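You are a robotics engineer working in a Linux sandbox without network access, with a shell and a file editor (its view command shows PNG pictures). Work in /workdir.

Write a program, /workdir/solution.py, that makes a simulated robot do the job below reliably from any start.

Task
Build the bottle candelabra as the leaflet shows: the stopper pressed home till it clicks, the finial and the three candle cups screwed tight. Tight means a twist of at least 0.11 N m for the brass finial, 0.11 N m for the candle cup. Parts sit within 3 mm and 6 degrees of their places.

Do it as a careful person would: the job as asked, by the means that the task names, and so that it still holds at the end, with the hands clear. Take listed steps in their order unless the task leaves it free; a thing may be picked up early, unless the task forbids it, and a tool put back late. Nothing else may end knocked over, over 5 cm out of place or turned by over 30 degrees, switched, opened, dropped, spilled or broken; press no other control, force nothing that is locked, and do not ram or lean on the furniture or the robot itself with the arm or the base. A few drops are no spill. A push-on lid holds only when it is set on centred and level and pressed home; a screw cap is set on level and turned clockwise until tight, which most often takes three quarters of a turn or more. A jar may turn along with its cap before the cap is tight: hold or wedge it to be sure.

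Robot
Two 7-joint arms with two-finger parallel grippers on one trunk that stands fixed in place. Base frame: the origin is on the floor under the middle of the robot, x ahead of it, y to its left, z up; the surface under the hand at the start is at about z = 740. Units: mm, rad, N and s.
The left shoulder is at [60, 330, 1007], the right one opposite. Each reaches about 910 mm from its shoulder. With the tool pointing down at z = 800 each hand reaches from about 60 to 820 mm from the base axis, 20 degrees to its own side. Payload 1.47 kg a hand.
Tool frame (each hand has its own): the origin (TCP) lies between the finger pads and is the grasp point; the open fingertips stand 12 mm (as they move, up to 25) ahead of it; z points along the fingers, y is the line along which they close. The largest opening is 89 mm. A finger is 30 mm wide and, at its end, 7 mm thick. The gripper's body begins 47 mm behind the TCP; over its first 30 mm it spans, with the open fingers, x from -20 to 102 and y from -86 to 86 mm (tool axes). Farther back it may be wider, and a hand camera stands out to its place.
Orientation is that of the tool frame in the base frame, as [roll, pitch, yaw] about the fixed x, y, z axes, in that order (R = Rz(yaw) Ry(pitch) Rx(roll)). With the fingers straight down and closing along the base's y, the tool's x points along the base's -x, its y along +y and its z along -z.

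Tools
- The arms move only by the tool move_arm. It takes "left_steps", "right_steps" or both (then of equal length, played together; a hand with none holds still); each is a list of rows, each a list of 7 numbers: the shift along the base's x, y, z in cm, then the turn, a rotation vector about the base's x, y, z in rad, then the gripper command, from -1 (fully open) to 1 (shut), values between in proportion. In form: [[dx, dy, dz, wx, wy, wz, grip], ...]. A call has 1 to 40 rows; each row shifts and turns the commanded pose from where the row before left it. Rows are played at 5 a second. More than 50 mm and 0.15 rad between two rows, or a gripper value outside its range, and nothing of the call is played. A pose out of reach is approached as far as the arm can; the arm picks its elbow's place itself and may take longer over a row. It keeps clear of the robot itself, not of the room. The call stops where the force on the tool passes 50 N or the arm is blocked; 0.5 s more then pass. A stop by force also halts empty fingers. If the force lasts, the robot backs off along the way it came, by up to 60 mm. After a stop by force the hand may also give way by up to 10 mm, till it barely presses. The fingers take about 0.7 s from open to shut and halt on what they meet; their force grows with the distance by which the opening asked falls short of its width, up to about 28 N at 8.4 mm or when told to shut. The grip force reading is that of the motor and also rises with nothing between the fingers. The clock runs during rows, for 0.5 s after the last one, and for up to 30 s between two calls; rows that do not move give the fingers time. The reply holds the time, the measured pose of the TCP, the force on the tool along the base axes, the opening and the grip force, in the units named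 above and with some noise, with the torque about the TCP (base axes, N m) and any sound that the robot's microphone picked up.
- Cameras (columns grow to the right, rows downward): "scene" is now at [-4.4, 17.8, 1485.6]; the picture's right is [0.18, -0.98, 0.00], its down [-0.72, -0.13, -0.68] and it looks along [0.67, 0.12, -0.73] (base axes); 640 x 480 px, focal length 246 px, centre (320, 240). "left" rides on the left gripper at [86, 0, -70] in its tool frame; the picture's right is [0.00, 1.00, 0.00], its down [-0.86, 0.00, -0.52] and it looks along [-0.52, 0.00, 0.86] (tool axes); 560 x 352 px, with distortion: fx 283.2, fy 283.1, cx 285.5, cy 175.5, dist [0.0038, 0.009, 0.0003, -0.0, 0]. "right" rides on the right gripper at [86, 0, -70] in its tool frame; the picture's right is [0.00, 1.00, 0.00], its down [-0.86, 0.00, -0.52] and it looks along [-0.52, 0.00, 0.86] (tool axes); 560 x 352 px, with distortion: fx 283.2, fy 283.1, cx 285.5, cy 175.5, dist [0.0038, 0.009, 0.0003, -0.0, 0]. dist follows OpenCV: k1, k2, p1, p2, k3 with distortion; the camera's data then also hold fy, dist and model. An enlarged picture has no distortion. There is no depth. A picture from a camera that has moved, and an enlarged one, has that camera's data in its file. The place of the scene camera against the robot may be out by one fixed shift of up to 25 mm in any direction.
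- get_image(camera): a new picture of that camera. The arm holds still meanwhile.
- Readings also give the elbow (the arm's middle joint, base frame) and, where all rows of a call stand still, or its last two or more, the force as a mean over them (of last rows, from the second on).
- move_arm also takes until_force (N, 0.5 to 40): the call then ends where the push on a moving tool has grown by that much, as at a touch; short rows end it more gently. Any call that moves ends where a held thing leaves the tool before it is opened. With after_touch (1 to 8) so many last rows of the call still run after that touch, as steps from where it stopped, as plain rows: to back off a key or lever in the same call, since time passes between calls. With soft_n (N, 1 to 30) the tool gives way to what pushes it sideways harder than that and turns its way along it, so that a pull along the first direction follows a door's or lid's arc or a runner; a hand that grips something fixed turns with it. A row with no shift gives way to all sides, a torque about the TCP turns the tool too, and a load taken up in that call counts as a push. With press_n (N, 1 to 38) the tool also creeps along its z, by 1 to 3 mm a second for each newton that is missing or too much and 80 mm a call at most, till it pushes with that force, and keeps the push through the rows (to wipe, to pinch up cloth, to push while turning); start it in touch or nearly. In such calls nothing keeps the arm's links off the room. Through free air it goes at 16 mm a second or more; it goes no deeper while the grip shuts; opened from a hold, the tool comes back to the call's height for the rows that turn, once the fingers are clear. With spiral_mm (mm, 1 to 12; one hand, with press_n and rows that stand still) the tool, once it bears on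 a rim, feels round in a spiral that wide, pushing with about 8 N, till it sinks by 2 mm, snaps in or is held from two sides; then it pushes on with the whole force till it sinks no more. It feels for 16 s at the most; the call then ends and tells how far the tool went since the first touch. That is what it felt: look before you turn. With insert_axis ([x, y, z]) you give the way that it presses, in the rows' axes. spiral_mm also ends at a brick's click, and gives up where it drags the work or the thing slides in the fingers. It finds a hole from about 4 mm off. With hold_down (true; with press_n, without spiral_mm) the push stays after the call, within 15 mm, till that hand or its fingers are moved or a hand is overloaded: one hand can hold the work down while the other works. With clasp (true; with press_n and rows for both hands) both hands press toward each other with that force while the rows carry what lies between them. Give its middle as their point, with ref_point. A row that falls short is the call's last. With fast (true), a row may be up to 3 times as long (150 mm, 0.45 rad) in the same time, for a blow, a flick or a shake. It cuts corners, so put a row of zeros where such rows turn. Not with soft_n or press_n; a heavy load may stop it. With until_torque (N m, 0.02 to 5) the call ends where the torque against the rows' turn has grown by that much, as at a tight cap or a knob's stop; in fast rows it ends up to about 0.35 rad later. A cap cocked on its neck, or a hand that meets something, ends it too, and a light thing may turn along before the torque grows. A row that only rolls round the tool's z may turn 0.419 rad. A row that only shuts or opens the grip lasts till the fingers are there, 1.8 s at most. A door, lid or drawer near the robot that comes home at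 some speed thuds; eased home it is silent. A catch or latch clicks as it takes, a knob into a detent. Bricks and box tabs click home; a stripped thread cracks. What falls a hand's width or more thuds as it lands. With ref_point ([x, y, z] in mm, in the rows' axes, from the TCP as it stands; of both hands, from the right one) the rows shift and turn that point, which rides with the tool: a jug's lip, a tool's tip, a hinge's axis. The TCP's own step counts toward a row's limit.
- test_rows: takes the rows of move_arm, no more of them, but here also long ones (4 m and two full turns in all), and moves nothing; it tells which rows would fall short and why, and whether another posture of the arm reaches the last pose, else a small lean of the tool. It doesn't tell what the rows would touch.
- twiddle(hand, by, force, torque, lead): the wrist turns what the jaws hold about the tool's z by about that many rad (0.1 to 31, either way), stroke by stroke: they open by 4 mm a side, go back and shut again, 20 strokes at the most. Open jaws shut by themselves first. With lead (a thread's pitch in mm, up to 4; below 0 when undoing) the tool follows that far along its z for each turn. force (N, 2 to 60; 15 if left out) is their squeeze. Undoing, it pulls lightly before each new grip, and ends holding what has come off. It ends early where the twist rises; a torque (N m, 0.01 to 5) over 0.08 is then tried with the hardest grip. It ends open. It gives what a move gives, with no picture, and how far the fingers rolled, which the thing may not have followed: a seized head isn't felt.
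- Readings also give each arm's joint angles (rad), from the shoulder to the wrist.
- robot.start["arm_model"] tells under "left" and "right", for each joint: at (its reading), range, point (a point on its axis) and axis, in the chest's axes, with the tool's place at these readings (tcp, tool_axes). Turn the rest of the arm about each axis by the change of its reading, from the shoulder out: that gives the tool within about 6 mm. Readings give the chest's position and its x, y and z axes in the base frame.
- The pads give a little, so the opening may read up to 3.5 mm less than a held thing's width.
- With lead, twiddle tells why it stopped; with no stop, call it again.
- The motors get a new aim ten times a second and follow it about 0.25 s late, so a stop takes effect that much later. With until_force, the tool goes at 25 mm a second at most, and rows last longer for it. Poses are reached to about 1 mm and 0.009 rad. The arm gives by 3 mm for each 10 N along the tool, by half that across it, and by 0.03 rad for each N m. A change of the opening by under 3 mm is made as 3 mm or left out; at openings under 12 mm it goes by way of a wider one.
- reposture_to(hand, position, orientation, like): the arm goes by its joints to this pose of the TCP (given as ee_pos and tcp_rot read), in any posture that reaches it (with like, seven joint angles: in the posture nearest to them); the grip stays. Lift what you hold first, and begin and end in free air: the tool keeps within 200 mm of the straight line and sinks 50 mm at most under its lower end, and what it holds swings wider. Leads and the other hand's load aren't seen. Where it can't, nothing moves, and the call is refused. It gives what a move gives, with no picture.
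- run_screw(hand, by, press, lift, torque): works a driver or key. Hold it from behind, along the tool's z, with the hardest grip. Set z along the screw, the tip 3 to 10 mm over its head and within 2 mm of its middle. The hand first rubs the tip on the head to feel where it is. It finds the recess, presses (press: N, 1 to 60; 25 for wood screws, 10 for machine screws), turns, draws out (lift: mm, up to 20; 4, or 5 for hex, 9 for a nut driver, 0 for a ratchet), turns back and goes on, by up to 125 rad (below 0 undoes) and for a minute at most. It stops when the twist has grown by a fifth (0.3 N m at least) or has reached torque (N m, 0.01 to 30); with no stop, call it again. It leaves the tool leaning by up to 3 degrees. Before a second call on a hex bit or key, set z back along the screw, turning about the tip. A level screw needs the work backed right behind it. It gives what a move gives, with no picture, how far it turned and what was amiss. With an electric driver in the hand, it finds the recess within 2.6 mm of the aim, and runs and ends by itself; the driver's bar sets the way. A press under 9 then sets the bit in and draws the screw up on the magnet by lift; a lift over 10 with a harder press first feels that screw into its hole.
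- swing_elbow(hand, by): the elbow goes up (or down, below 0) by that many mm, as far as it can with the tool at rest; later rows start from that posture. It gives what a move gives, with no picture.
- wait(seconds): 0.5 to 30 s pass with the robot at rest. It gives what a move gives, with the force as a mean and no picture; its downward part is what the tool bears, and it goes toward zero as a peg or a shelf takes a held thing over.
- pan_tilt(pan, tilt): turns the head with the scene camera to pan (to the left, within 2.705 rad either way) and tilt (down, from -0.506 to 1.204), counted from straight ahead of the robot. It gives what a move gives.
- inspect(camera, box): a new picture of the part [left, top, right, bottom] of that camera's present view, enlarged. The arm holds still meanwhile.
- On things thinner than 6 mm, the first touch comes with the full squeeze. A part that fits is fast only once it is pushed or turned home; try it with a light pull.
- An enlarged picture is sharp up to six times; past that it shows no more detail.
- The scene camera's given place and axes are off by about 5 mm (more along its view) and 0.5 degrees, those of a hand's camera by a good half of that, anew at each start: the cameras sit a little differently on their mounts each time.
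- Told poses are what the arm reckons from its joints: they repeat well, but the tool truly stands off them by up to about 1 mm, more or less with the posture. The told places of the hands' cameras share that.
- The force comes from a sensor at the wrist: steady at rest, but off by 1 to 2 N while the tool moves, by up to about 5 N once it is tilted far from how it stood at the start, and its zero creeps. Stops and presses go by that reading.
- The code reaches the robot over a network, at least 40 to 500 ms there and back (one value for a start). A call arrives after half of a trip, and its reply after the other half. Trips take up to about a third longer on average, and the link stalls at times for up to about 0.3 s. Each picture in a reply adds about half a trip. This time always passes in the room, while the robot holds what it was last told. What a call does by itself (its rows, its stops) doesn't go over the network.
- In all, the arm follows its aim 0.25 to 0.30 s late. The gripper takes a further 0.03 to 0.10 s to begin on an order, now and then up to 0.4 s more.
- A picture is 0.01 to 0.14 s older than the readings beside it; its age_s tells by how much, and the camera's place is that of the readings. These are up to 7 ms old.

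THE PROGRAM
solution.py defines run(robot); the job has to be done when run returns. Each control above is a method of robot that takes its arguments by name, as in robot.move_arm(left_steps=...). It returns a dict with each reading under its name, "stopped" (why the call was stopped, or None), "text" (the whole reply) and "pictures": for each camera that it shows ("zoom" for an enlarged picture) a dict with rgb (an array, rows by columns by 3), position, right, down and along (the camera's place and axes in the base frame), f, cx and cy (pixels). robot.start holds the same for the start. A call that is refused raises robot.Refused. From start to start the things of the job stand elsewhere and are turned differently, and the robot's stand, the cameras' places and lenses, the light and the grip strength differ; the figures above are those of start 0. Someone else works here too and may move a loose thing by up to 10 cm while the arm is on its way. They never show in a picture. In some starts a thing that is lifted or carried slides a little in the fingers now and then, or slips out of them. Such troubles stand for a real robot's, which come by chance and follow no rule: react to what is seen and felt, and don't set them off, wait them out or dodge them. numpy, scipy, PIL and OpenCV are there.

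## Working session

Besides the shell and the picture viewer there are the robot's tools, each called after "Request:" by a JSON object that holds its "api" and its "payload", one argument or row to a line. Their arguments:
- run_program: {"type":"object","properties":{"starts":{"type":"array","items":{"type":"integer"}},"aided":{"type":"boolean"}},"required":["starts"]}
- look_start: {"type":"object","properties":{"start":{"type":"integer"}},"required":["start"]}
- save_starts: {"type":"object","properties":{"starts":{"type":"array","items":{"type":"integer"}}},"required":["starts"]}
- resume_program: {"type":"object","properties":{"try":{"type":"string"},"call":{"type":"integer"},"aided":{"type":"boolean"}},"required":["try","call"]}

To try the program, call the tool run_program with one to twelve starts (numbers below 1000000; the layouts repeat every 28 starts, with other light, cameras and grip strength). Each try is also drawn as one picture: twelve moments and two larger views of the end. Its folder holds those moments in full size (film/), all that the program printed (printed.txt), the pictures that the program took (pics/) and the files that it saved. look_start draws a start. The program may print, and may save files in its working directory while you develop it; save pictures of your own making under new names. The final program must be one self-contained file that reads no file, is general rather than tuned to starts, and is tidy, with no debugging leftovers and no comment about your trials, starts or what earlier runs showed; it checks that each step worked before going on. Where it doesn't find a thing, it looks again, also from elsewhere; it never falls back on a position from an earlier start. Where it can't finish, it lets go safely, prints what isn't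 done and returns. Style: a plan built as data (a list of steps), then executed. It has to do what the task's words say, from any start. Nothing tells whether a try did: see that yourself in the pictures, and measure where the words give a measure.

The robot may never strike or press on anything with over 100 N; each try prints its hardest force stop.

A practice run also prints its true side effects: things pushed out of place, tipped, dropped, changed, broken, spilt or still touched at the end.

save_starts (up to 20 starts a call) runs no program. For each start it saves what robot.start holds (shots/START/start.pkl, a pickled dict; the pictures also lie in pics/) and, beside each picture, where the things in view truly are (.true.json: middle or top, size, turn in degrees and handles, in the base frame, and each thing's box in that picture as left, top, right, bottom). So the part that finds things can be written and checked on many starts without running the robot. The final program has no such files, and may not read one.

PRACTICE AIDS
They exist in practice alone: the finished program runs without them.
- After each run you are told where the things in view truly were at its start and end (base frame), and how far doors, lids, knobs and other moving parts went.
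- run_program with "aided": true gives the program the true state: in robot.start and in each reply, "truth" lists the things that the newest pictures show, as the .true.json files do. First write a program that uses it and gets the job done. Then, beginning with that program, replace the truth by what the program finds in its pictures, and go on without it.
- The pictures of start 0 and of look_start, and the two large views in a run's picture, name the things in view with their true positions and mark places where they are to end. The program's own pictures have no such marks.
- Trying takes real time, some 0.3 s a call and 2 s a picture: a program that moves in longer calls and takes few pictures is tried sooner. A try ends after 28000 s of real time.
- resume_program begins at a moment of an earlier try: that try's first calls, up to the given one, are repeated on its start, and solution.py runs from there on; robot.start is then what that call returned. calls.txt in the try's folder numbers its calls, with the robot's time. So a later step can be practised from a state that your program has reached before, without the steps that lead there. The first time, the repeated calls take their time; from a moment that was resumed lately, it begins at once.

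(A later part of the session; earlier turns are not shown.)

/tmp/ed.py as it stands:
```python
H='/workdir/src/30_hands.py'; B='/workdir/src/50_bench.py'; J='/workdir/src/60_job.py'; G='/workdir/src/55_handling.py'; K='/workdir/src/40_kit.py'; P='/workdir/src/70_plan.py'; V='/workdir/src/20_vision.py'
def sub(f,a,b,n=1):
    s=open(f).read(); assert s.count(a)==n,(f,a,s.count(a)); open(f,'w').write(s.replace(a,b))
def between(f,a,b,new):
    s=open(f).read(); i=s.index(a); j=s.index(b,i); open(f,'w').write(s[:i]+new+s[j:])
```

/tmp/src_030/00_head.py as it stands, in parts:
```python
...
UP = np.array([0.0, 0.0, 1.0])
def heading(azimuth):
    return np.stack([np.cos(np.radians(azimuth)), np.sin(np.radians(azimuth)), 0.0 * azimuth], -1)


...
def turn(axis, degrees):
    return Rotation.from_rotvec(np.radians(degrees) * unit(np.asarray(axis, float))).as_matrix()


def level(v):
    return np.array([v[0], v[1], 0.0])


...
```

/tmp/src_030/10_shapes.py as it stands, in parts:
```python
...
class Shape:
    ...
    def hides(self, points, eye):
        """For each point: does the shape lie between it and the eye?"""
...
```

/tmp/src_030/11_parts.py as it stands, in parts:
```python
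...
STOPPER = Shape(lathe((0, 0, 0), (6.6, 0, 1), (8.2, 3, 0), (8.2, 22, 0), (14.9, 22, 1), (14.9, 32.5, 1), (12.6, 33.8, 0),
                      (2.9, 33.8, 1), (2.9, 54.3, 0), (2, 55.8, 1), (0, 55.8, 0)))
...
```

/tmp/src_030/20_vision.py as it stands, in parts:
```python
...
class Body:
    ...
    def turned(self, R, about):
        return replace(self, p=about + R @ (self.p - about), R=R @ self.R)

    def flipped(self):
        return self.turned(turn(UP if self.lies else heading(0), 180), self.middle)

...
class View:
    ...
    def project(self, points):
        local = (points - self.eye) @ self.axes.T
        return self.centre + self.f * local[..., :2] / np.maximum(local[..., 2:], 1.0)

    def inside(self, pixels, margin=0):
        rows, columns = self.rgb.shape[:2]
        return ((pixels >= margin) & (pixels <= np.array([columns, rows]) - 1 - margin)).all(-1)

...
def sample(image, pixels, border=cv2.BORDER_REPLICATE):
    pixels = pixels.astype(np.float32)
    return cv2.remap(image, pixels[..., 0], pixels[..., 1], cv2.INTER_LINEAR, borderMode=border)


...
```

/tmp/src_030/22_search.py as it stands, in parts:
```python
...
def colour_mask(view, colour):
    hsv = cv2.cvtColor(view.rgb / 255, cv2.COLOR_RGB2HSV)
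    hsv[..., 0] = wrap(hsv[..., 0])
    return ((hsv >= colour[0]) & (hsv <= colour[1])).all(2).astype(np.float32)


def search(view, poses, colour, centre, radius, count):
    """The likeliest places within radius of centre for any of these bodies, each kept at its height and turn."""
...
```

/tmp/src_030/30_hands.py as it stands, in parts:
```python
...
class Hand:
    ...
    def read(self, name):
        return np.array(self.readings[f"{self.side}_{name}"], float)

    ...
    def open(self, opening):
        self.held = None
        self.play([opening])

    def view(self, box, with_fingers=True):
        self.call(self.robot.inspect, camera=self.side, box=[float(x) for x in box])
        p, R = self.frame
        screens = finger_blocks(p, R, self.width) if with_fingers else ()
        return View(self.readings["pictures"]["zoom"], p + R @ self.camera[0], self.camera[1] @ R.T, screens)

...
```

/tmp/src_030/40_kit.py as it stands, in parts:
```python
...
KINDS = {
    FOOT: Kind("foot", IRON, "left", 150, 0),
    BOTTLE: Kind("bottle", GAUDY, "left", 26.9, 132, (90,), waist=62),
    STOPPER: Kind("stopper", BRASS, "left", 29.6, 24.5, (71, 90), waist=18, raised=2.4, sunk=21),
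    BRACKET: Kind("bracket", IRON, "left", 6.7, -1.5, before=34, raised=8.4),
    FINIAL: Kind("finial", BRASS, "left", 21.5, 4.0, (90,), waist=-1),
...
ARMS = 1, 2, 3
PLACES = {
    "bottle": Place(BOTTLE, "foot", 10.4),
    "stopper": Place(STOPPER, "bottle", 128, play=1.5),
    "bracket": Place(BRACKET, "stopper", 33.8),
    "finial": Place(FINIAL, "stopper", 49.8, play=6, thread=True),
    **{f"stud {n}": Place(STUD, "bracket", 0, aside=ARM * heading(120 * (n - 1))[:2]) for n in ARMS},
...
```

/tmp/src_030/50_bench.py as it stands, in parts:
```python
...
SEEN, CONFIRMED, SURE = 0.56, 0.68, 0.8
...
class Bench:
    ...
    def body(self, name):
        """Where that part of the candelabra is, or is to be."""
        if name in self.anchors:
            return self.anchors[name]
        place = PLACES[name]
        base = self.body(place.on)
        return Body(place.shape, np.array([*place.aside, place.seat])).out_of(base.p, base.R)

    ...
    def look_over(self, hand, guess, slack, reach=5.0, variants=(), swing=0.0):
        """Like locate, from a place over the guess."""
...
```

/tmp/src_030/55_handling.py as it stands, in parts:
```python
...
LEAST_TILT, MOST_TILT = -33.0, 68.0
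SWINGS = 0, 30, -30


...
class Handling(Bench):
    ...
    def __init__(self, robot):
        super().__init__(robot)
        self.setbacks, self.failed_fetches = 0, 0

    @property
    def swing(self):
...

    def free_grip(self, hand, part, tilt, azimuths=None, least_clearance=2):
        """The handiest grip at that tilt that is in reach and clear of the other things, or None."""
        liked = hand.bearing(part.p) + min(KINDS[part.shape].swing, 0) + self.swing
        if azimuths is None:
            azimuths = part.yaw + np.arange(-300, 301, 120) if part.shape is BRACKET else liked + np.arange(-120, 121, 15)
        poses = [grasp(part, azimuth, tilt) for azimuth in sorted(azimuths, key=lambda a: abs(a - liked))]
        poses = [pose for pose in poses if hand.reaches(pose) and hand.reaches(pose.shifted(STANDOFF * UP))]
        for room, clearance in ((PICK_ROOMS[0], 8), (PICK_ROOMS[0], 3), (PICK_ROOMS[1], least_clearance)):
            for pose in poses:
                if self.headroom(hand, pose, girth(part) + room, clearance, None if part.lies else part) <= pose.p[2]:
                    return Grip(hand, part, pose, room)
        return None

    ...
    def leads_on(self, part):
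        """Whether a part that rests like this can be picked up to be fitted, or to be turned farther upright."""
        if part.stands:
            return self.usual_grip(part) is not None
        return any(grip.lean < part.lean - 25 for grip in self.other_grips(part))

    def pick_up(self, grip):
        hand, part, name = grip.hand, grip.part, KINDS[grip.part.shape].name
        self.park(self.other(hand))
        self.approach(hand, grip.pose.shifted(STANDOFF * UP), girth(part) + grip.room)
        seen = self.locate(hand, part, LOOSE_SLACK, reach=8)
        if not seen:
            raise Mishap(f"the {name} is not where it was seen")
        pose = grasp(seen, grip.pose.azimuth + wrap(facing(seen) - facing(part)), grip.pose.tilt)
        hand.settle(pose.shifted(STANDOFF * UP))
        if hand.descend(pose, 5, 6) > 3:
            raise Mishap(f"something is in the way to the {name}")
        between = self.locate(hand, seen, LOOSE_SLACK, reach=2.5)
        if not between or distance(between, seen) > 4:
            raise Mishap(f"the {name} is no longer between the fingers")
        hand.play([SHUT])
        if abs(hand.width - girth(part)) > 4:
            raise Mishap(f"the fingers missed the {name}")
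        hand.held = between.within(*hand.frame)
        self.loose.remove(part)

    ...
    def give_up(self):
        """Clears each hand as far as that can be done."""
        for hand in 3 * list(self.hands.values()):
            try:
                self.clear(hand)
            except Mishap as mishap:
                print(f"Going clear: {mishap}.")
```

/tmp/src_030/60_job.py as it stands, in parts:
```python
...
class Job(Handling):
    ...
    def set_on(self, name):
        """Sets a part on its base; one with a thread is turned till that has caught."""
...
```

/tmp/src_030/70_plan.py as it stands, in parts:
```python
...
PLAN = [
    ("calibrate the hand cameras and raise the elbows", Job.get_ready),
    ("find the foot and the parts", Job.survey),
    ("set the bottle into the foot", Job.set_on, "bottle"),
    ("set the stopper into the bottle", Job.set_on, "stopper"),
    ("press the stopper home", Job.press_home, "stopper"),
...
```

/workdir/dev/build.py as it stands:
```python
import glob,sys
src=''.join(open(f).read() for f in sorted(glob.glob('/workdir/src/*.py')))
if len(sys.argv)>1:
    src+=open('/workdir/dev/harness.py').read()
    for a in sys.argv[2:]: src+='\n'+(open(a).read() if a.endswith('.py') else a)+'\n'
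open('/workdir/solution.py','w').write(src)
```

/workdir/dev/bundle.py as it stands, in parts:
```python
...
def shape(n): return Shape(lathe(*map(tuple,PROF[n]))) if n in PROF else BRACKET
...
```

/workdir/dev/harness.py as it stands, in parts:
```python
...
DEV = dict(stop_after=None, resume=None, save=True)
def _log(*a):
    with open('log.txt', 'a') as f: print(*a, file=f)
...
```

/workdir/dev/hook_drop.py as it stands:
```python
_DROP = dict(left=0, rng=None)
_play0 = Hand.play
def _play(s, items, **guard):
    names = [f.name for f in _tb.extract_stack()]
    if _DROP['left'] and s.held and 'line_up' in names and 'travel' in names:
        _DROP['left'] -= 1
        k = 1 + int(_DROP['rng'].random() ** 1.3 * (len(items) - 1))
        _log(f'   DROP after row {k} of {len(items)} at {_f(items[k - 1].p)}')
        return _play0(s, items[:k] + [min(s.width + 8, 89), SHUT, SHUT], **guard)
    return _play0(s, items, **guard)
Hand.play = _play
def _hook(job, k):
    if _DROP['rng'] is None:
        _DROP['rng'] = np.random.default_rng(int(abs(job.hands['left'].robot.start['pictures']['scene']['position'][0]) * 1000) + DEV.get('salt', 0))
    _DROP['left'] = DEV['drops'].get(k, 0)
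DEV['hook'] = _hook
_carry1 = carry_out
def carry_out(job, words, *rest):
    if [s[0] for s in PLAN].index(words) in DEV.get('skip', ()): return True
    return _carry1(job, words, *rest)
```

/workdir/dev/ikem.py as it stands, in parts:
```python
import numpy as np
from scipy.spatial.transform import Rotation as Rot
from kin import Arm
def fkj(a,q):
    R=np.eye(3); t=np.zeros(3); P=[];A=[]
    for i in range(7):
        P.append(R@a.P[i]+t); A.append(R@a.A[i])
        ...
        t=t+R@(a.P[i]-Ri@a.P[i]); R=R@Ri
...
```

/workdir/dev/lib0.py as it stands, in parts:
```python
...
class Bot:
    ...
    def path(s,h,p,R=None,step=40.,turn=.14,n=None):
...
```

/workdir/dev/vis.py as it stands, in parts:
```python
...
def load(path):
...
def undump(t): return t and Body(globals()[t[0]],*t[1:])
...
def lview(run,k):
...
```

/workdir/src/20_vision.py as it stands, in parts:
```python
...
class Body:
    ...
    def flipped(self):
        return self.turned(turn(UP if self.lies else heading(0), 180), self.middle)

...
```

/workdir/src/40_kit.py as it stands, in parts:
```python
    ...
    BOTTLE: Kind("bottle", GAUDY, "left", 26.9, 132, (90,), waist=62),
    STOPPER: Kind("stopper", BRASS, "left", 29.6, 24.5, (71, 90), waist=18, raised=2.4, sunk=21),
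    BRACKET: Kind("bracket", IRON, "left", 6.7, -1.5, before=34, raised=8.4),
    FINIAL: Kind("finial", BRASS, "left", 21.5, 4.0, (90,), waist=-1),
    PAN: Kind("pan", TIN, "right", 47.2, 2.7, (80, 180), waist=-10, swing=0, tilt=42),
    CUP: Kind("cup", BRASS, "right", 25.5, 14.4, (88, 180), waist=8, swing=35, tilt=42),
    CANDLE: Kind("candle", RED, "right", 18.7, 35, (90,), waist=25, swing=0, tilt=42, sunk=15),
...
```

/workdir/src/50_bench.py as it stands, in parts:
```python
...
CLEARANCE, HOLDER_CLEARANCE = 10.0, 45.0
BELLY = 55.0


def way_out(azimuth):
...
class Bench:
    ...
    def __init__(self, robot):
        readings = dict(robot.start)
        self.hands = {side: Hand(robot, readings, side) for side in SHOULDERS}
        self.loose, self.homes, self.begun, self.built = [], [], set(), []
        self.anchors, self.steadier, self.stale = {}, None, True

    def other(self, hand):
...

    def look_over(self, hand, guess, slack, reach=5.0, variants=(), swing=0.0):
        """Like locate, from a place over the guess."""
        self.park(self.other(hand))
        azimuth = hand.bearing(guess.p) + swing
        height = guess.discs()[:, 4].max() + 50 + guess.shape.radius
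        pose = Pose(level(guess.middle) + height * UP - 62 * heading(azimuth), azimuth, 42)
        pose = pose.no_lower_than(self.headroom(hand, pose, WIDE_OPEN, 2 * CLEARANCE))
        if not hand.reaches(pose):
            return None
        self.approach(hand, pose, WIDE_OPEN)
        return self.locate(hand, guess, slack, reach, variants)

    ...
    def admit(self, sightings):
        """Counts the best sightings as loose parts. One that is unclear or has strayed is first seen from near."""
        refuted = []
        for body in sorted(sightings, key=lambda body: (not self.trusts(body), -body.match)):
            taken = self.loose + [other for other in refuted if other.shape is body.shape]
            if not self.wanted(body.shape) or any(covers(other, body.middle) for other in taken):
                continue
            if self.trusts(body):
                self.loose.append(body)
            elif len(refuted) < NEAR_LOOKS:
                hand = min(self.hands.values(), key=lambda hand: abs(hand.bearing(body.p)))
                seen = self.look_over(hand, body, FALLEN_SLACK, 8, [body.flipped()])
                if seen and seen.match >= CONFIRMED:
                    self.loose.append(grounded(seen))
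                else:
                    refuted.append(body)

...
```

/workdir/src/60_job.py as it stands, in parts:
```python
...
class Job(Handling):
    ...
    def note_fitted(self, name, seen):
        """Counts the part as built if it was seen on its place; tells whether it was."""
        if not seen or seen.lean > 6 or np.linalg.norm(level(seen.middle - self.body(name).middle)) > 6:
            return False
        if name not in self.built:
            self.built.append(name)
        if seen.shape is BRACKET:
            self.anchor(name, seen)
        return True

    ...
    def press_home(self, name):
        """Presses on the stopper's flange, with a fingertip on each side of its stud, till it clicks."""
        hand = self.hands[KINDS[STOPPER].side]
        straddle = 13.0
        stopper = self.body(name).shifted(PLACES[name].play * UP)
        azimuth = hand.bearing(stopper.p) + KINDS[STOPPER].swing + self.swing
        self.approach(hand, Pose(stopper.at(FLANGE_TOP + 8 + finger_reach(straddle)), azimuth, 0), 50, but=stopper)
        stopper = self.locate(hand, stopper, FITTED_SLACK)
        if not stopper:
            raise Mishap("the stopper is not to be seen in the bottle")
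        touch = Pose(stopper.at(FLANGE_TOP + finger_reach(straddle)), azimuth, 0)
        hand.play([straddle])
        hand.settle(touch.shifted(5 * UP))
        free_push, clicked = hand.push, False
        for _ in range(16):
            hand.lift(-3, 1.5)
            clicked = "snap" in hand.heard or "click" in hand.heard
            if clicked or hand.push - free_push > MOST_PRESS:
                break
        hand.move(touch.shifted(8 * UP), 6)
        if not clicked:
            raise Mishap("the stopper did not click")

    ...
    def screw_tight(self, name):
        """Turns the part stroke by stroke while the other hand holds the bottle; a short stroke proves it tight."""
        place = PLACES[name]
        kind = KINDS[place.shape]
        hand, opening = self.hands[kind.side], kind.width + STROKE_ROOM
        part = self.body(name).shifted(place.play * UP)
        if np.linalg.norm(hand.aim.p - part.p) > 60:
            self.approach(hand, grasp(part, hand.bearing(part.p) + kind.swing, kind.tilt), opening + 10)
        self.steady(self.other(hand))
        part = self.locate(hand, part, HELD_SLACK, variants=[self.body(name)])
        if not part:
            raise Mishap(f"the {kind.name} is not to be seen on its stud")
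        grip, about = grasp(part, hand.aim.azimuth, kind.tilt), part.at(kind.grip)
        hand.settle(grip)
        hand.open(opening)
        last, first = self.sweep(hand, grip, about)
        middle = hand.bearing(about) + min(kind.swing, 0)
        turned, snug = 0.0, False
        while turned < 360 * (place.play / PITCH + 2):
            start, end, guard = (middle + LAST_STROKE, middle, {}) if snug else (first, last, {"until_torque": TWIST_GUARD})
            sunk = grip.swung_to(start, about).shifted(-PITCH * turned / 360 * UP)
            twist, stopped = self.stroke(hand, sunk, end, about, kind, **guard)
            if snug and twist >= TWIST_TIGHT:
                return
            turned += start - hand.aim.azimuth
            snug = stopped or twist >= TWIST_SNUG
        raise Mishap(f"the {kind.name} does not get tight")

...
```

View /tmp/m.png

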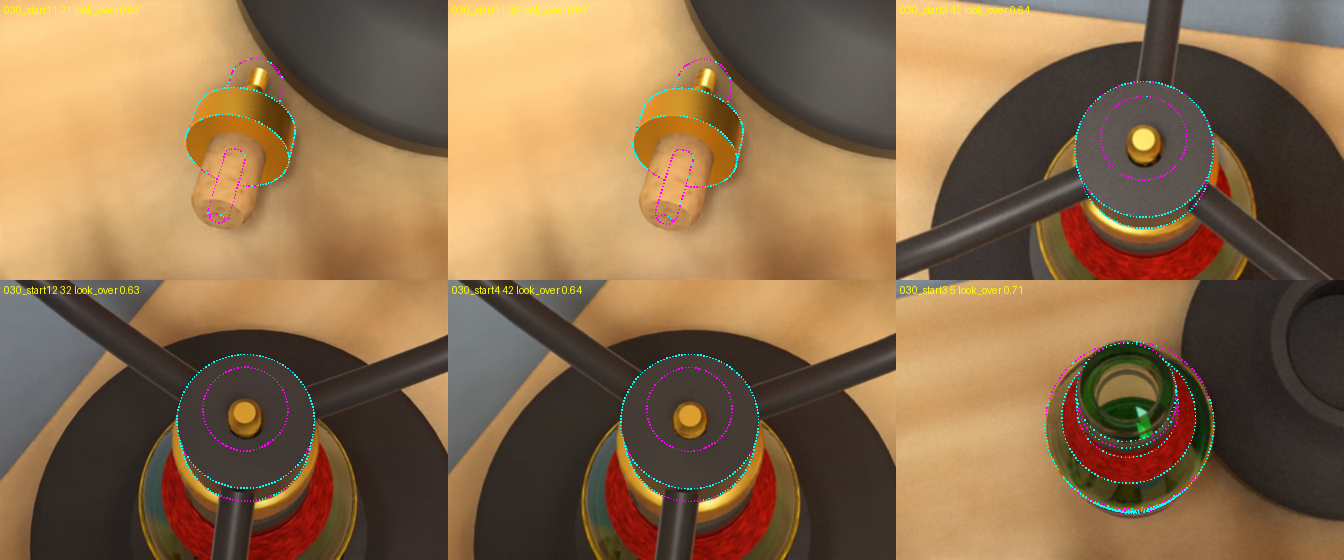

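```bash
cd /workdir && cat > /tmp/t2.py <<'EOF'
import sys; sys.path.insert(0,'/workdir/dev')
from vis import *
import collections
def share(view, body, others):
    core = body.p + body.shape.core @ body.R.T
    for screen in [*others, *view.screens]:
        core = core[~screen.hides(core, view.eye)]
    px=view.project(core); px=px[view.inside(px)]
    return float(sample(colour_mask(view, KINDS[body.shape].colour), px[None]).mean()) if len(px) else -1, len(px)
R=collections.defaultdict(list)
for run in sorted(os.path.basename(p) for p in glob.glob('/workdir/runs/02[6-9]*')+glob.glob('/workdir/runs/030*')):
    for f in glob.glob(f'/workdir/runs/{run}/L/[0-9]*.pkl'):
        k=int(os.path.basename(f)[:-4]); d=pickle.load(open(f,'rb'))
        if d['fit'][3]<.5 or d['fit'][0]=='STUD' or d['who'] not in('look_over','set_on'): continue
        d,v=lview(run,k); b=undump(d['fit'])
        s,n=share(v,b,[undump(o) for o in d['others']])
        R[d['fit'][0],d['who']].append((round(s,2),n,round(b.match,2),run[:3]+run[9:],k))
for k in sorted(R): print(k,len(R[k]),sorted(R[k])[:5])
EOF
python3 /tmp/t2.py
```

```text
('BOTTLE', 'look_over') 2 [(0.81, 17, 0.91, '03011', 5), (0.95, 17, 0.71, '0303', 5)]
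('BOTTLE', 'set_on') 16 [(0.74, 16, 0.73, '0295', 6), (0.81, 16, 0.71, '0296', 6), (0.81, 16, 0.78, '0287', 6), (0.81, 16, 0.78, '0298', 6), (0.81, 16, 0.81, '0269', 5)]
('BRACKET', 'look_over') 27 [(0.52, 35, 0.9, '0303', 41), (0.56, 36, 0.9, '0304', 40), (0.58, 37, 0.94, '0303', 30), (0.61, 33, 0.78, '0295', 25), (0.61, 33, 0.78, '0296', 25)]
('BRACKET', 'set_on') 15 [(0.75, 27, 0.89, '02610', 16), (0.82, 24, 0.89, '0296', 17), (0.84, 25, 0.89, '02810', 16), (0.86, 24, 0.88, '0295', 17), (0.87, 25, 0.85, '0281', 16)]
('CANDLE', 'look_over') 30 [(0.0, 7, 0.52, '0298', 106), (0.36, 7, 0.75, '0281', 86), (0.43, 7, 0.77, '02810', 69), (0.43, 7, 0.79, '02810', 81), (0.57, 7, 0.77, '0287', 82)]
('CANDLE', 'set_on') 21 [(0.4, 5, 0.92, '0287', 75), (0.5, 6, 0.87, '0292', 77), (0.5, 6, 0.88, '0287', 80), (0.5, 6, 0.89, '0295', 81), (0.5, 6, 0.9, '0289', 76)]
('CUP', 'set_on') 28 [(0.23, 9, 0.93, '0292', 53), (0.3, 9, 0.95, '0298', 53), (0.33, 9, 0.89, '0287', 56), (0.33, 9, 0.98, '0281', 58), (0.38, 8, 0.98, '0289', 55)]
('FINIAL', 'look_over') 3 [(0.05, 8, 0.64, '0303', 42), (0.25, 8, 0.63, '03012', 32), (0.25, 8, 0.64, '0304', 42)]
('FINIAL', 'set_on') 12 [(0.93, 8, 0.82, '0298', 23), (1.0, 7, 0.93, '0281', 22), (1.0, 8, 0.78, '0296', 23), (1.0, 8, 0.85, '02610', 22), (1.0, 8, 0.85, '0295', 23)]
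('PAN', 'look_over') 12 [(1.0, 8, 0.9, '0287', 1), (1.0, 8, 0.9, '0296', 1), (1.0, 8, 0.9, '03012', 1), (1.0, 8, 0.9, '03012', 11), (1.0, 8, 0.9, '03012', 22)]
('PAN', 'set_on') 35 [(0.86, 7, 0.98, '02810', 39), (0.93, 8, 0.99, '0281', 37), (1.0, 6, 0.96, '0267', 34), (1.0, 6, 0.97, '0287', 35), (1.0, 6, 0.98, '0261', 34)]
('STOPPER', 'look_over') 5 [(0.3, 10, 0.58, '03011', 28), (0.3, 10, 0.62, '03011', 21), (0.3, 10, 0.62, '03011', 35), (0.5, 8, 0.87, '0304', 16), (0.8, 10, 0.92, '0303', 16)]
('STOPPER', 'set_on') 15 [(0.86, 7, 0.9, '02610', 10), (0.86, 7, 0.9, '0295', 11), (0.86, 7, 0.93, '0292', 11), (0.86, 7, 0.93, '0298', 11), (0.86, 7, 0.93, '0304', 27)]
```

```bash
cd /workdir && cat > /tmp/e4.py <<'EOF'
exec(open('/tmp/ed.py').read())
sub(V,"return self.turned(turn(UP if self.lies else heading(0), 180), self.middle)","return self.turned(turn(self.R[:, 1], 180), self.middle)")
sub(K,"(71, 90), waist=18","(71, 90, 119), waist=18")
sub(K,"4.0, (90,), waist=-1","4.0, (90, 116), waist=-1")
sub(K,"(88, 180), waist=8","(88, 74, 180), waist=8")
sub(G,"grip.lean < part.lean - 25","grip.lean < part.lean - 20")
sub(G,"SWINGS = 0, 30, -30\n","")
sub(B,"BELLY = 55.0\n","BELLY = 55.0\nSWINGS = 0, 30, -30\n")
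between(G,"        self.setbacks, self.failed_fetches = 0, 0","    def free_grip(","        self.failed_fetches = 0\n\n")
sub(B,"""        self.anchors, self.steadier, self.stale = {}, None, True
""",'''        self.anchors, self.steadier, self.stale, self.setbacks = {}, None, True, 0

    @property
    def swing(self):
        """After a setback the hand comes from a little to the side."""
        return SWINGS[self.setbacks % len(SWINGS)]
''')
sub(B,"def look_over(self, hand, guess, slack, reach=5.0, variants=(), swing=0.0):","def look_over(self, hand, guess, slack, reach, variants, swing):")
sub(B,"""FALLEN_SLACK, 8, [body.flipped()])
                if seen and seen.match >= CONFIRMED:""","""FALLEN_SLACK, 8, [body.flipped()], self.swing)
                if seen and seen.match >= CONFIRMED - 0.02 * self.setbacks:""")
between(J,"        if not seen or seen.lean > 6 or","        if name not in self.built:",'''        if not seen:
            return False
        off, play = seen.middle - self.body(name).middle, PLACES[name].play
        if seen.lean > 6 or np.linalg.norm(level(off)) > 6 or abs(off[2] - play / 2) > 5 + play / 2:
            return False
''')
sub(J,'''        hand = self.hands[KINDS[STOPPER].side]
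        straddle = 13.0
''','''        if self.setbacks:
            self.set_on(name)
        hand, straddle = self.hands[KINDS[STOPPER].side], 13.0
''')
sub(J,'''a short stroke proves it tight."""
''','''a short stroke proves it tight."""
        if self.setbacks:
            self.set_on(name)
''')
EOF
python3 /tmp/e4.py; grep -h -E "L[0-9]+ (set_on|look_over) " runs/02[6-9]*/log.txt runs/030*/log.txt | grep -v FAIL | python3 -c "
import sys,re,collections
R=collections.defaultdict(list)
for l in sys.stdin:
    m=re.search(r'(set_on|look_over) (\w+) m=([\d.]+) p=\[(\S+) (\S+) (\S+)\]',l)
    if float(m[6])>755: R[m[2]].append(float(m[6]))
for k,v in R.items(): print(k,len(v),min(v),max(v))
"
cat >> dev/hook_drop.py <<'EOF'
_carry2 = carry_out
def carry_out(job, words, *rest):
    k = [s[0] for s in PLAN].index(words)
    if k == 18 and 13 in DEV.get('skip', ()):
        for n in ARMS: PLACES[f'cup {n}'].seat += 4.2
    if k >= 19 and k < 22 and PLACES[rest[1]].on not in job.built: return True
    ok = _carry2(job, words, *rest)
    if not ok and k >= 9:
        _log('   STEP FAILED'); print('step failed', k); job.give_up(); job.stale = True
        return True
    return ok
EOF
T=.25 python3 dev/mock2.py 1 2 | cut -c1-170 | uniq
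```

```text
BOTTLE 17 758.0 775.2
STOPPER 17 755.7 888.3
BRACKET 41 917.8 921.2
FINIAL 15 941.2 951.9
PAN 35 946.8 951.1
CUP 28 952.5 958.2
CANDLE 44 963.1 967.5
1 The candelabra is built. time 1133 calls 390 {'elbow': -477.63, 'repost': 24.0, 'q1': 1.43, 'low': 1019.13, 'swing': 14.0}
2 The candelabra is built. time 1221 calls 412 {'elbow': -439.27, 'repost': 36.0, 'q1': 1.6, 'low': 1019.21, 'swing': 11.0}
```

```bash
cd /workdir && python3 dev/build.py dev dev/hook_drop.py "TRIES=3" "DEV['drops']={9:1,11:1,12:1,16:1,19:1,21:1}" "DEV['skip']=(13,15,17,22)" && cp -r src /tmp/src_031
```

```text
(no output)
```

Request:
{"api": "run_program", "payload": {
  "starts": [0,3,4,11],
  "aided": true
}}

```text
start 0: the program ran to its end; ended at 2365 s after 854 calls; force stops 1, the hardest at 50 N; side effects: none; picture: runs/031_start0/film.png
truly, at the start (base frame, mm): small banded bottle middle [710.0, 210.0, 824.0], turned 0.0 degrees; three-armed bracket middle [663.0, 315.0, 775.0], turned -90.0 degrees; drip pan middle [575.0, -65.0, 754.0], turned 0.0 degrees; short red candle middle [725.0, -80.0, 784.0], turned 0.0 degrees; drip pan middle [575.0, -143.0, 754.0], turned 0.0 degrees; short red candle middle [725.0, -145.0, 784.0], turned 0.0 degrees; drip pan middle [575.0, -221.0, 754.0], turned 0.0 degrees; short red candle middle [725.0, -210.0, 784.0], turned 0.0 degrees; brass stopper middle [575.0, 205.0, 779.0], turned 0.0 degrees; brass finial middle [570.0, 135.0, 765.0], turned 0.0 degrees; candle cup middle [647.0, -75.0, 765.0], turned 0.0 degrees; candle cup middle [647.0, -145.0, 765.0], turned 0.0 degrees; candle cup middle [647.0, -215.0, 765.0], turned 0.0 degrees; tea towel middle [677.0, -489.0, 761.0], its own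 corners [[565.0, -495.0, 741.0], [656.0, -537.0, 741.0], [805.0, -512.0, 741.0], [662.0, -516.0, 799.0]], 20% lying open; work board middle [650.0, 70.0, 756.0], turned -90.0 degrees; iron foot middle [685.0, 70.0, 766.0], turned -90.0 degrees
truly, at the end (base frame, mm): small banded bottle middle [685.0, 69.0, 834.0], turned -13.0 degrees; three-armed bracket middle [703.0, 70.0, 939.0], turned -91.0 degrees; drip pan middle [568.0, -270.0, 752.0], turned 71.0 degrees; short red candle middle [757.0, 68.0, 1003.0], turned -78.0 degrees; drip pan middle [756.0, 69.0, 955.0], turned -20.0 degrees; short red candle middle [648.0, 8.0, 1003.0], turned 30.0 degrees; drip pan middle [650.0, 132.0, 955.0], turned 9.0 degrees; short red candle middle [650.0, 133.0, 1003.0], turned 28.0 degrees; brass stopper middle [685.0, 69.0, 915.0], turned 4.0 degrees; brass finial middle [685.0, 70.0, 953.0], turned 161.0 degrees; candle cup middle [757.0, 69.0, 972.0], turned -59.0 degrees; candle cup middle [650.0, 133.0, 972.0], turned -19.0 degrees; candle cup middle [648.0, 8.0, 972.0], turned -169.0 degrees; folded yellow t-shirt middle [668.0, 608.0, 771.0], turned -89.0 degrees; folded yellow t-shirt middle [679.0, 601.0, 750.0], turned -91.0 degrees; iron foot middle [685.0, 70.0, 766.0], turned -90.0 degrees
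Trying to set pan 1 on its stud: the part slipped out of the fingers.
Trying to set pan 2 on its stud: the pan is not where it was seen.
Trying to set pan 3 on its stud: something is in the way to the pan.
Trying to set pan 3 on its stud: the right hand did not get there: stopped in row 17 (right hand): the force on the tool passed its limit at 50 N (the readings are from after the stop); the commanded pose is now the measured one.
Trying to set pan 3 on its stud: the pan is not where it was seen.
step failed 11
Trying to start cup 1 on its thread: the part slipped out of the fingers.
Trying to start cup 3 on its thread: the part slipped out of the fingers.
Trying to start cup 3 on its thread: the cup does not go onto its place.
Trying to stand candle 1 in its cup: the part slipped out of the fingers.
Trying to stand candle 3 in its cup: the part slipped out of the fingers.
The candelabra is built.

start 3: the program ran to its end; ended at 2036 s after 744 calls; force stops 2, the hardest at 56 N; side effects: candle foot tipped; picture: runs/031_start3/film.png
truly, at the start (base frame, mm): small banded bottle middle [710.0, 210.0, 824.0], turned 0.0 degrees; three-armed bracket middle [663.0, 315.0, 775.0], turned -90.0 degrees; drip pan middle [575.0, -65.0, 754.0], turned 0.0 degrees; short red candle middle [725.0, -80.0, 784.0], turned 0.0 degrees; drip pan middle [575.0, -143.0, 754.0], turned 0.0 degrees; short red candle middle [725.0, -145.0, 784.0], turned 0.0 degrees; drip pan middle [575.0, -221.0, 754.0], turned 0.0 degrees; short red candle middle [725.0, -210.0, 784.0], turned 0.0 degrees; brass stopper middle [575.0, 205.0, 779.0], turned 0.0 degrees; brass finial middle [570.0, 135.0, 765.0], turned 0.0 degrees; candle cup middle [647.0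, -75.0, 765.0], turned 0.0 degrees; candle cup middle [647.0, -145.0, 765.0], turned 0.0 degrees; candle cup middle [647.0, -215.0, 765.0], turned 0.0 degrees; work board middle [650.0, 70.0, 756.0], turned -90.0 degrees; iron foot middle [685.0, 70.0, 766.0], turned -90.0 degrees
truly, at the end (base frame, mm): small banded bottle middle [719.0, 325.0, 783.0], turned -25.0 degrees; three-armed bracket middle [781.0, 412.0, 784.0], turned -37.0 degrees; drip pan middle [624.0, -14.0, 754.0], turned -32.0 degrees; short red candle middle [725.0, -80.0, 784.0], turned 0.0 degrees; drip pan middle [833.0, 406.0, 763.0], turned -27.0 degrees; short red candle middle [725.0, -145.0, 784.0], turned 0.0 degrees; drip pan middle [701.0, 483.0, 745.0], turned 27.0 degrees; short red candle middle [725.0, -210.0, 784.0], turned 0.0 degrees; brass stopper middle [755.0, 398.0, 789.0], turned -24.0 degrees; brass finial middle [772.0, 431.0, 792.0], turned 154.0 degrees; candle cup middle [737.0, 29.0, 765.0], turned 27.0 degrees; candle cup middle [557.0, -242.0, 765.0], turned -35.0 degrees; candle cup middle [620.0, -10.0, 766.0], turned 36.0 degrees; tea towel middle [677.0, -489.0, 761.0], its own corners [[565.0, -495.0, 741.0], [656.0, -537.0, 741.0], [805.0, -512.0, 741.0], [662.0, -516.0, 799.0]], 20% lying open; folded yellow t-shirt middle [668.0, 608.0, 771.0], turned -89.0 degrees; folded yellow t-shirt middle [679.0, 601.0, 750.0], turned -91.0 degrees
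Trying to set pan 1 on its stud: the part slipped out of the fingers.
Trying to set pan 3 on its stud: the right hand did not get there: stopped in row 25 (right hand): the force on the tool passed its limit at 56 N (the readings are from after the stop); the commanded pose is now the measured one.
Trying to set pan 3 on its stud: the left hand did not get there: stopped in row 28 (left hand): the force on the tool passed its limit at 54 N (the readings are from after the stop); the commanded pose is now the measured one.
Trying to set pan 3 on its stud: something is in the way to the pan.
step failed 11
Trying to start cup 1 on its thread: the part slipped out of the fingers.
Trying to start cup 1 on its thread: the bottle is not to be seen in the foot.
Trying to start cup 1 on its thread: the bottle is not to be seen in the foot.
step failed 12
Trying to start cup 2 on its thread: the bottle is not to be seen in the foot.
Trying to start cup 2 on its thread: the bottle is not to be seen in the foot.
Trying to start cup 2 on its thread: the bottle is not to be seen in the foot.
step failed 14
Trying to start cup 3 on its thread: the part slipped out of the fingers.
Trying to start cup 3 on its thread: the bottle is not to be seen in the foot.
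Trying to start cup 3 on its thread: the bottle is not to be seen in the foot.
step failed 16
Trying to square the bracket for the candles: the bracket is not to be seen on the bottle.
Trying to square the bracket for the candles: the bracket is not to be seen on the bottle.
Trying to square the bracket for the candles: the bracket is not to be seen on the bottle.
step failed 18
The candelabra is built.

start 4: the program ran to its end; ended at 1788 s after 688 calls; force stops 0; side effects: none; picture: runs/031_start4/film.png
truly, at the start (base frame, mm): small banded bottle middle [710.0, 210.0, 824.0], turned 0.0 degrees; three-armed bracket middle [663.0, 315.0, 775.0], turned -90.0 degrees; drip pan middle [575.0, -65.0, 754.0], turned 0.0 degrees; short red candle middle [725.0, -80.0, 784.0], turned 0.0 degrees; drip pan middle [575.0, -143.0, 754.0], turned 0.0 degrees; short red candle middle [725.0, -145.0, 784.0], turned 0.0 degrees; drip pan middle [575.0, -221.0, 754.0], turned 0.0 degrees; short red candle middle [725.0, -210.0, 784.0], turned 0.0 degrees; brass stopper middle [575.0, 205.0, 779.0], turned 0.0 degrees; brass finial middle [570.0, 135.0, 765.0], turned 0.0 degrees; candle cup middle [647.0, -75.0, 765.0], turned 0.0 degrees; candle cup middle [647.0, -145.0, 765.0], turned 0.0 degrees; candle cup middle [647.0, -215.0, 765.0], turned 0.0 degrees; work board middle [650.0, 70.0, 756.0], turned -90.0 degrees; iron foot middle [685.0, 70.0, 766.0], turned -90.0 degrees
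truly, at the end (base frame, mm): small banded bottle middle [685.0, 69.0, 834.0], turned -12.0 degrees; three-armed bracket middle [703.0, 69.0, 939.0], turned -90.0 degrees; drip pan middle [756.0, 70.0, 954.0], turned 27.0 degrees; short red candle middle [757.0, 69.0, 1003.0], turned -45.0 degrees; drip pan middle [648.0, 131.0, 954.0], turned 3.0 degrees; short red candle middle [649.0, 131.0, 1003.0], turned 51.0 degrees; drip pan middle [561.0, -286.0, 745.0], turned -100.0 degrees; short red candle middle [725.0, -210.0, 784.0], turned 0.0 degrees; brass stopper middle [685.0, 69.0, 915.0], turned 5.0 degrees; brass finial middle [685.0, 69.0, 953.0], turned -124.0 degrees; candle cup middle [757.0, 70.0, 972.0], turned -59.0 degrees; candle cup middle [649.0, 131.0, 972.0], turned -19.0 degrees; candle cup middle [613.0, 9.0, 762.0], turned 36.0 degrees; folded yellow t-shirt middle [668.0, 608.0, 771.0], turned -89.0 degrees; folded yellow t-shirt middle [679.0, 601.0, 750.0], turned -91.0 degrees; iron foot middle [685.0, 70.0, 766.0], turned -90.0 degrees
Trying to set pan 1 on its stud: the part slipped out of the fingers.
Trying to set pan 3 on its stud: the part slipped out of the fingers.
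Trying to set pan 3 on its stud: the pan is not where it was seen.
Trying to set pan 3 on its stud: the fingers missed the pan.
step failed 11
Trying to start cup 1 on its thread: the part slipped out of the fingers.
Trying to start cup 3 on its thread: the part slipped out of the fingers.
Trying to start cup 3 on its thread: the cup cannot be got at.
Trying to start cup 3 on its thread: the cup cannot be got at.
step failed 16
Trying to stand candle 1 in its cup: the part slipped out of the fingers.
The candelabra is built.

start 11: the program ran to its end; ended at 1389 s after 566 calls; force stops 0; side effects: none; picture: runs/031_start11/film.png
truly, at the start (base frame, mm): small banded bottle middle [710.0, 210.0, 824.0], turned 0.0 degrees; three-armed bracket middle [663.0, 315.0, 775.0], turned -90.0 degrees; drip pan middle [575.0, -65.0, 754.0], turned 0.0 degrees; short red candle middle [725.0, -80.0, 784.0], turned 0.0 degrees; drip pan middle [575.0, -143.0, 754.0], turned 0.0 degrees; short red candle middle [725.0, -145.0, 784.0], turned 0.0 degrees; drip pan middle [575.0, -221.0, 754.0], turned 0.0 degrees; short red candle middle [725.0, -210.0, 784.0], turned 0.0 degrees; brass stopper middle [575.0, 205.0, 779.0], turned 0.0 degrees; brass finial middle [570.0, 135.0, 765.0], turned 0.0 degrees; candle cup middle [647.0, -75.0, 765.0], turned 0.0 degrees; candle cup middle [647.0, -145.0, 765.0], turned 0.0 degrees; candle cup middle [647.0, -215.0, 765.0], turned 0.0 degrees; work board middle [650.0, 70.0, 756.0], turned -90.0 degrees; iron foot middle [685.0, 70.0, 766.0], turned -90.0 degrees
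truly, at the end (base frame, mm): small banded bottle middle [685.0, 70.0, 834.0], turned -12.0 degrees; three-armed bracket middle [702.0, 70.0, 939.0], turned -90.0 degrees; drip pan middle [756.0, 70.0, 954.0], turned -64.0 degrees; short red candle middle [831.0, 105.0, 749.0], turned 59.0 degrees; drip pan middle [648.0, 132.0, 954.0], turned 4.0 degrees; short red candle middle [756.0, 70.0, 1003.0], turned -31.0 degrees; drip pan middle [648.0, 8.0, 955.0], turned 46.0 degrees; short red candle middle [649.0, 133.0, 1003.0], turned 28.0 degrees; brass stopper middle [685.0, 70.0, 915.0], turned 7.0 degrees; brass finial middle [685.0, 70.0, 953.0], turned 163.0 degrees; candle cup middle [826.0, -121.0, 753.0], turned -128.0 degrees; candle cup middle [756.0, 70.0, 972.0], turned -57.0 degrees; candle cup middle [648.0, 132.0, 972.0], turned -28.0 degrees; folded yellow t-shirt middle [668.0, 608.0, 771.0], turned -89.0 degrees; folded yellow t-shirt middle [679.0, 601.0, 750.0], turned -91.0 degrees; iron foot middle [685.0, 70.0, 766.0], turned -90.0 degrees
Trying to set pan 1 on its stud: the part slipped out of the fingers.
Trying to set pan 3 on its stud: the part slipped out of the fingers.
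Trying to set pan 3 on its stud: the pan is not where it was seen.
Trying to start cup 1 on its thread: the part slipped out of the fingers.
Trying to start cup 3 on its thread: the cup cannot be got at.
Trying to start cup 3 on its thread: the cup cannot be got at.
Trying to start cup 3 on its thread: the cup cannot be got at.
step failed 16
Trying to stand candle 1 in its cup: the part slipped out of the fingers.
The candelabra is built.
```

```bash
cd /workdir; cat > dev/lg.sh <<'EOF'
#!/bin/bash
# lg.sh run from to [all]
sed -E 's/ \|\| E=/ E=/; s/ tool=\[[^]]*\]//; s/ T=\[[^]]*\]//g; s/\(the readings.*measured one//' /workdir/runs/$1/log.txt | awk -v a="$2" -v b="$3" '/^== /{s=$2} s>=a && s<=b' | grep -v -E "look_round|settle|^      [A-Z]+ m=0.(8|9).* lean=[0-9] " | if [ -z "$4" ]; then sed -E 's/ E=.*//' | grep -v -E "reposture_to"; else cat; fi | cut -c1-${W:-190}
EOF
chmod +x dev/lg.sh; dev/lg.sh 031_start3 11 11 all | head -32
```

```text
== 11 set pan 3 on its stud (call 236, t 509)
#237 [526] _play r26 p=[646.8 -24.9 909.6] e=[14.3 -0.5 85.3] az=103.3/103 t=3.1 F=[-2.3 -1.9 4.9] w=58.9 row 25 (right hand): the force on the tool passed its limit at 56 N (the readin stop
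   MISHAP the right hand did not get there: stopped in row 25 (right hand): the force on the tool passed its limit at 56 N 
#238 [530] _play r18 p=[677.8 -400.9 958.0] e=[-2.2 -0.9 -2.0] az=0.3/0 t=24.6 F=[-0.2 -0.5 0.0] w=58.9  stops so far: 1, the hardest at 56 N  E=[190 -299 1273] q=[0.48 0.31 -0.66 1.89 0.46 
#239 [532] swing_elbow right p=[678.0 -401.0 958.7] E=[184 -338 1278] q=[-0.01 0.25 -0.12 1.91 0.19 0.57 -0.26] None stops so far: 1, the hardest at 56 N
#240 [533] reposture_to right p=[680.1 -400.4 960.1] E=[183 -348 1278] q=[-0.16 0.25 0.04 1.90 0.08 0.56 -0.19] None stops so far: 1, the hardest at 56 N
#241 [537] _play r15 p=[657.1 14.6 1089.4] e=[0.0 0.2 -0.4] az=62.4/63 t=42.3 F=[0.0 -0.1 -0.5] w=88.9  stops so far: 1, the hardest at 56 N  E=[203 -302 1266] q=[0.03 0.35 0.48 1.55 0.42 0.
   L41 look_over BRACKET m=0.88 p=[686.3 69.6 920.6] d=[0.6 0.2 -0.2] lean=0.0 yaw=0.4 | true [686 70] z[920 958] yaw -90.0 tilt 0
#243 [546] _play r13 p=[680.2 -399.7 960.1] e=[0.2 0.3 0.1] az=-0.4/0 t=25.3 F=[-0.2 -0.4 -0.2] w=88.9  stops so far: 1, the hardest at 56 N  E=[182 -347 1278] q=[-0.15 0.25 0.03 1.91 0.09 0
#244 [547] reposture_to right p=[680.2 -400.1 960.1] E=[183 -347 1278] q=[-0.15 0.25 0.03 1.90 0.09 0.56 -0.19] None stops so far: 1, the hardest at 56 N
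#245 [548] _play l1 p=[679.8 469.8 959.6] e=[0.2 0.4 0.0] az=0.1/0 t=24.8 F=[0.3 -0.4 -0.3] w=88.9  stops so far: 1, the hardest at 56 N  E=[190 366 1272] q=[-0.29 0.29 0.06 1.84 0.15 0.59 -
#246 [550] reposture_to left p=[485.0 230.0 1029.7] E=[-45 369 1283] q=[0.33 -0.56 -0.08 2.67 -0.59 0.37 0.72] None stops so far: 1, the hardest at 56 N
#249 [553] reposture_to left p=[680.0 470.2 959.4] E=[190 367 1272] q=[-0.30 0.29 0.06 1.84 0.15 0.59 -0.36] None stops so far: 1, the hardest at 56 N
#250 [554] _play r1 p=[680.2 -400.1 960.0] e=[0.0 0.0 -0.1] az=0.1/0 t=24.8 F=[-0.7 -0.5 -0.2] w=88.9  stops so far: 1, the hardest at 56 N  E=[183 -347 1278] q=[-0.15 0.25 0.03 1.90 0.09 0.
#251 [555] reposture_to right p=[485.2 -129.8 1029.4] E=[-37 -290 1286] q=[-0.10 -0.49 0.59 2.55 -0.22 0.36 0.70] None stops so far: 1, the hardest at 56 N
#254 [558] reposture_to right p=[679.5 -398.6 960.4] E=[182 -348 1278] q=[-0.17 0.25 0.05 1.91 0.07 0.55 -0.18] None stops so far: 1, the hardest at 56 N
#255 [592] _play r12 p=[600.3 -78.6 833.7] e=[0.5 -1.2 0.1] az=58.0/58 t=42.1 F=[0.0 -0.2 -0.4] w=88.9  stops so far: 1, the hardest at 56 N  E=[252 -379 1229] q=[-0.47 0.61 0.94 2.17 0.73 0
#256 [594] swing_elbow right p=[600.4 -79.1 833.6] E=[221 -291 1255] q=[0.15 0.41 0.26 2.07 1.41 0.32 -1.95] None stops so far: 1, the hardest at 56 N
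   L42 look_over PAN m=0.96 p=[632.6 -24.3 749.7] d=[-0.0 0.5 1.0] lean=0.4 yaw=0.1 | true [632 -24] z[749 760] yaw -9.0 tilt 0
   SURVEY (S12) cpu 44
#258 [606] _play r11 p=[679.5 -400.1 959.7] e=[-0.5 -0.1 -0.3] az=-0.2/0 t=25.0 F=[-0.2 -0.7 -0.3] w=88.9  stops so far: 1, the hardest at 56 N  E=[186 -317 1276] q=[0.27 0.27 -0.42 1.90 0.2
#259 [608] reposture_to right p=[679.5 -399.9 959.7] E=[182 -347 1278] q=[-0.15 0.25 0.03 1.91 0.09 0.55 -0.18] None stops so far: 1, the hardest at 56 N
#260 [615] _play l28 p=[639.2 -46.6 907.2] e=[6.6 -22.3 82.9] az=-76.8/-77 t=2.5 F=[0.0 0.0 2.5] w=59.3 row 28 (left hand): the force on the tool passed its limit at 54 N (the reading stops 
   MISHAP the left hand did not get there: stopped in row 28 (left hand): the force on the tool passed its limit at 54 N 
#261 [621] _play l24 p=[676.1 471.4 942.7] e=[-3.9 1.4 -17.3] az=-0.7/0 t=24.2 F=[0.6 -0.4 -0.2] w=58.9  stops so far: 2, the hardest at 56 N  E=[194 369 1270] q=[-0.30 0.31 0.05 1.86 0.20 0
#262 [622] reposture_to left p=[679.4 469.6 959.4] E=[190 365 1272] q=[-0.28 0.29 0.04 1.85 0.17 0.58 -0.37] None stops so far: 2, the hardest at 56 N
#263 [626] _play r16 p=[624.6 66.9 1089.7] e=[0.3 0.1 -0.1] az=2.4/3 t=42.2 F=[-0.5 -0.5 -0.1] w=88.9  stops so far: 2, the hardest at 56 N  E=[176 -245 1268] q=[0.56 0.33 0.19 1.52 -0.72 0.
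   L43 look_over BRACKET m=0.18 FAIL p=[687.4 66.8 921.3] d=[1.1 -2.7 0.5] lean=0.0 yaw=110.7 | true [770 397] z[690 877] yaw -37.0 tilt 85
#265 [632] _play r6 p=[634.4 36.0 1089.6] e=[0.4 -0.2 -0.2] az=32.6/33 t=42.1 F=[-0.4 -0.2 0.2] w=88.9  stops so far: 2, the hardest at 56 N  E=[168 -288 1281] q=[0.19 0.23 0.41 1.75 -0.19 0
   L44 look_over BRACKET m=0.13 FAIL p=[686.3 68.9 920.3] d=[0.1 -0.7 -0.5] lean=0.0 yaw=0.6 | true [770 397] z[690 877] yaw -37.0 tilt 85
#267 [640] _play r14 p=[679.7 -400.3 959.9] e=[-0.3 -0.3 -0.1] az=-0.1/0 t=25.2 F=[-0.1 -0.5 -0.2] w=88.9  stops so far: 2, the hardest at 56 N  E=[182 -352 1278] q=[-0.23 0.25 0.11 1.91 0.0
#268 [641] reposture_to right p=[679.8 -400.0 960.0] E=[182 -348 1278] q=[-0.16 0.25 0.04 1.91 0.08 0.55 -0.18] None stops so far: 2, the hardest at 56 N
```

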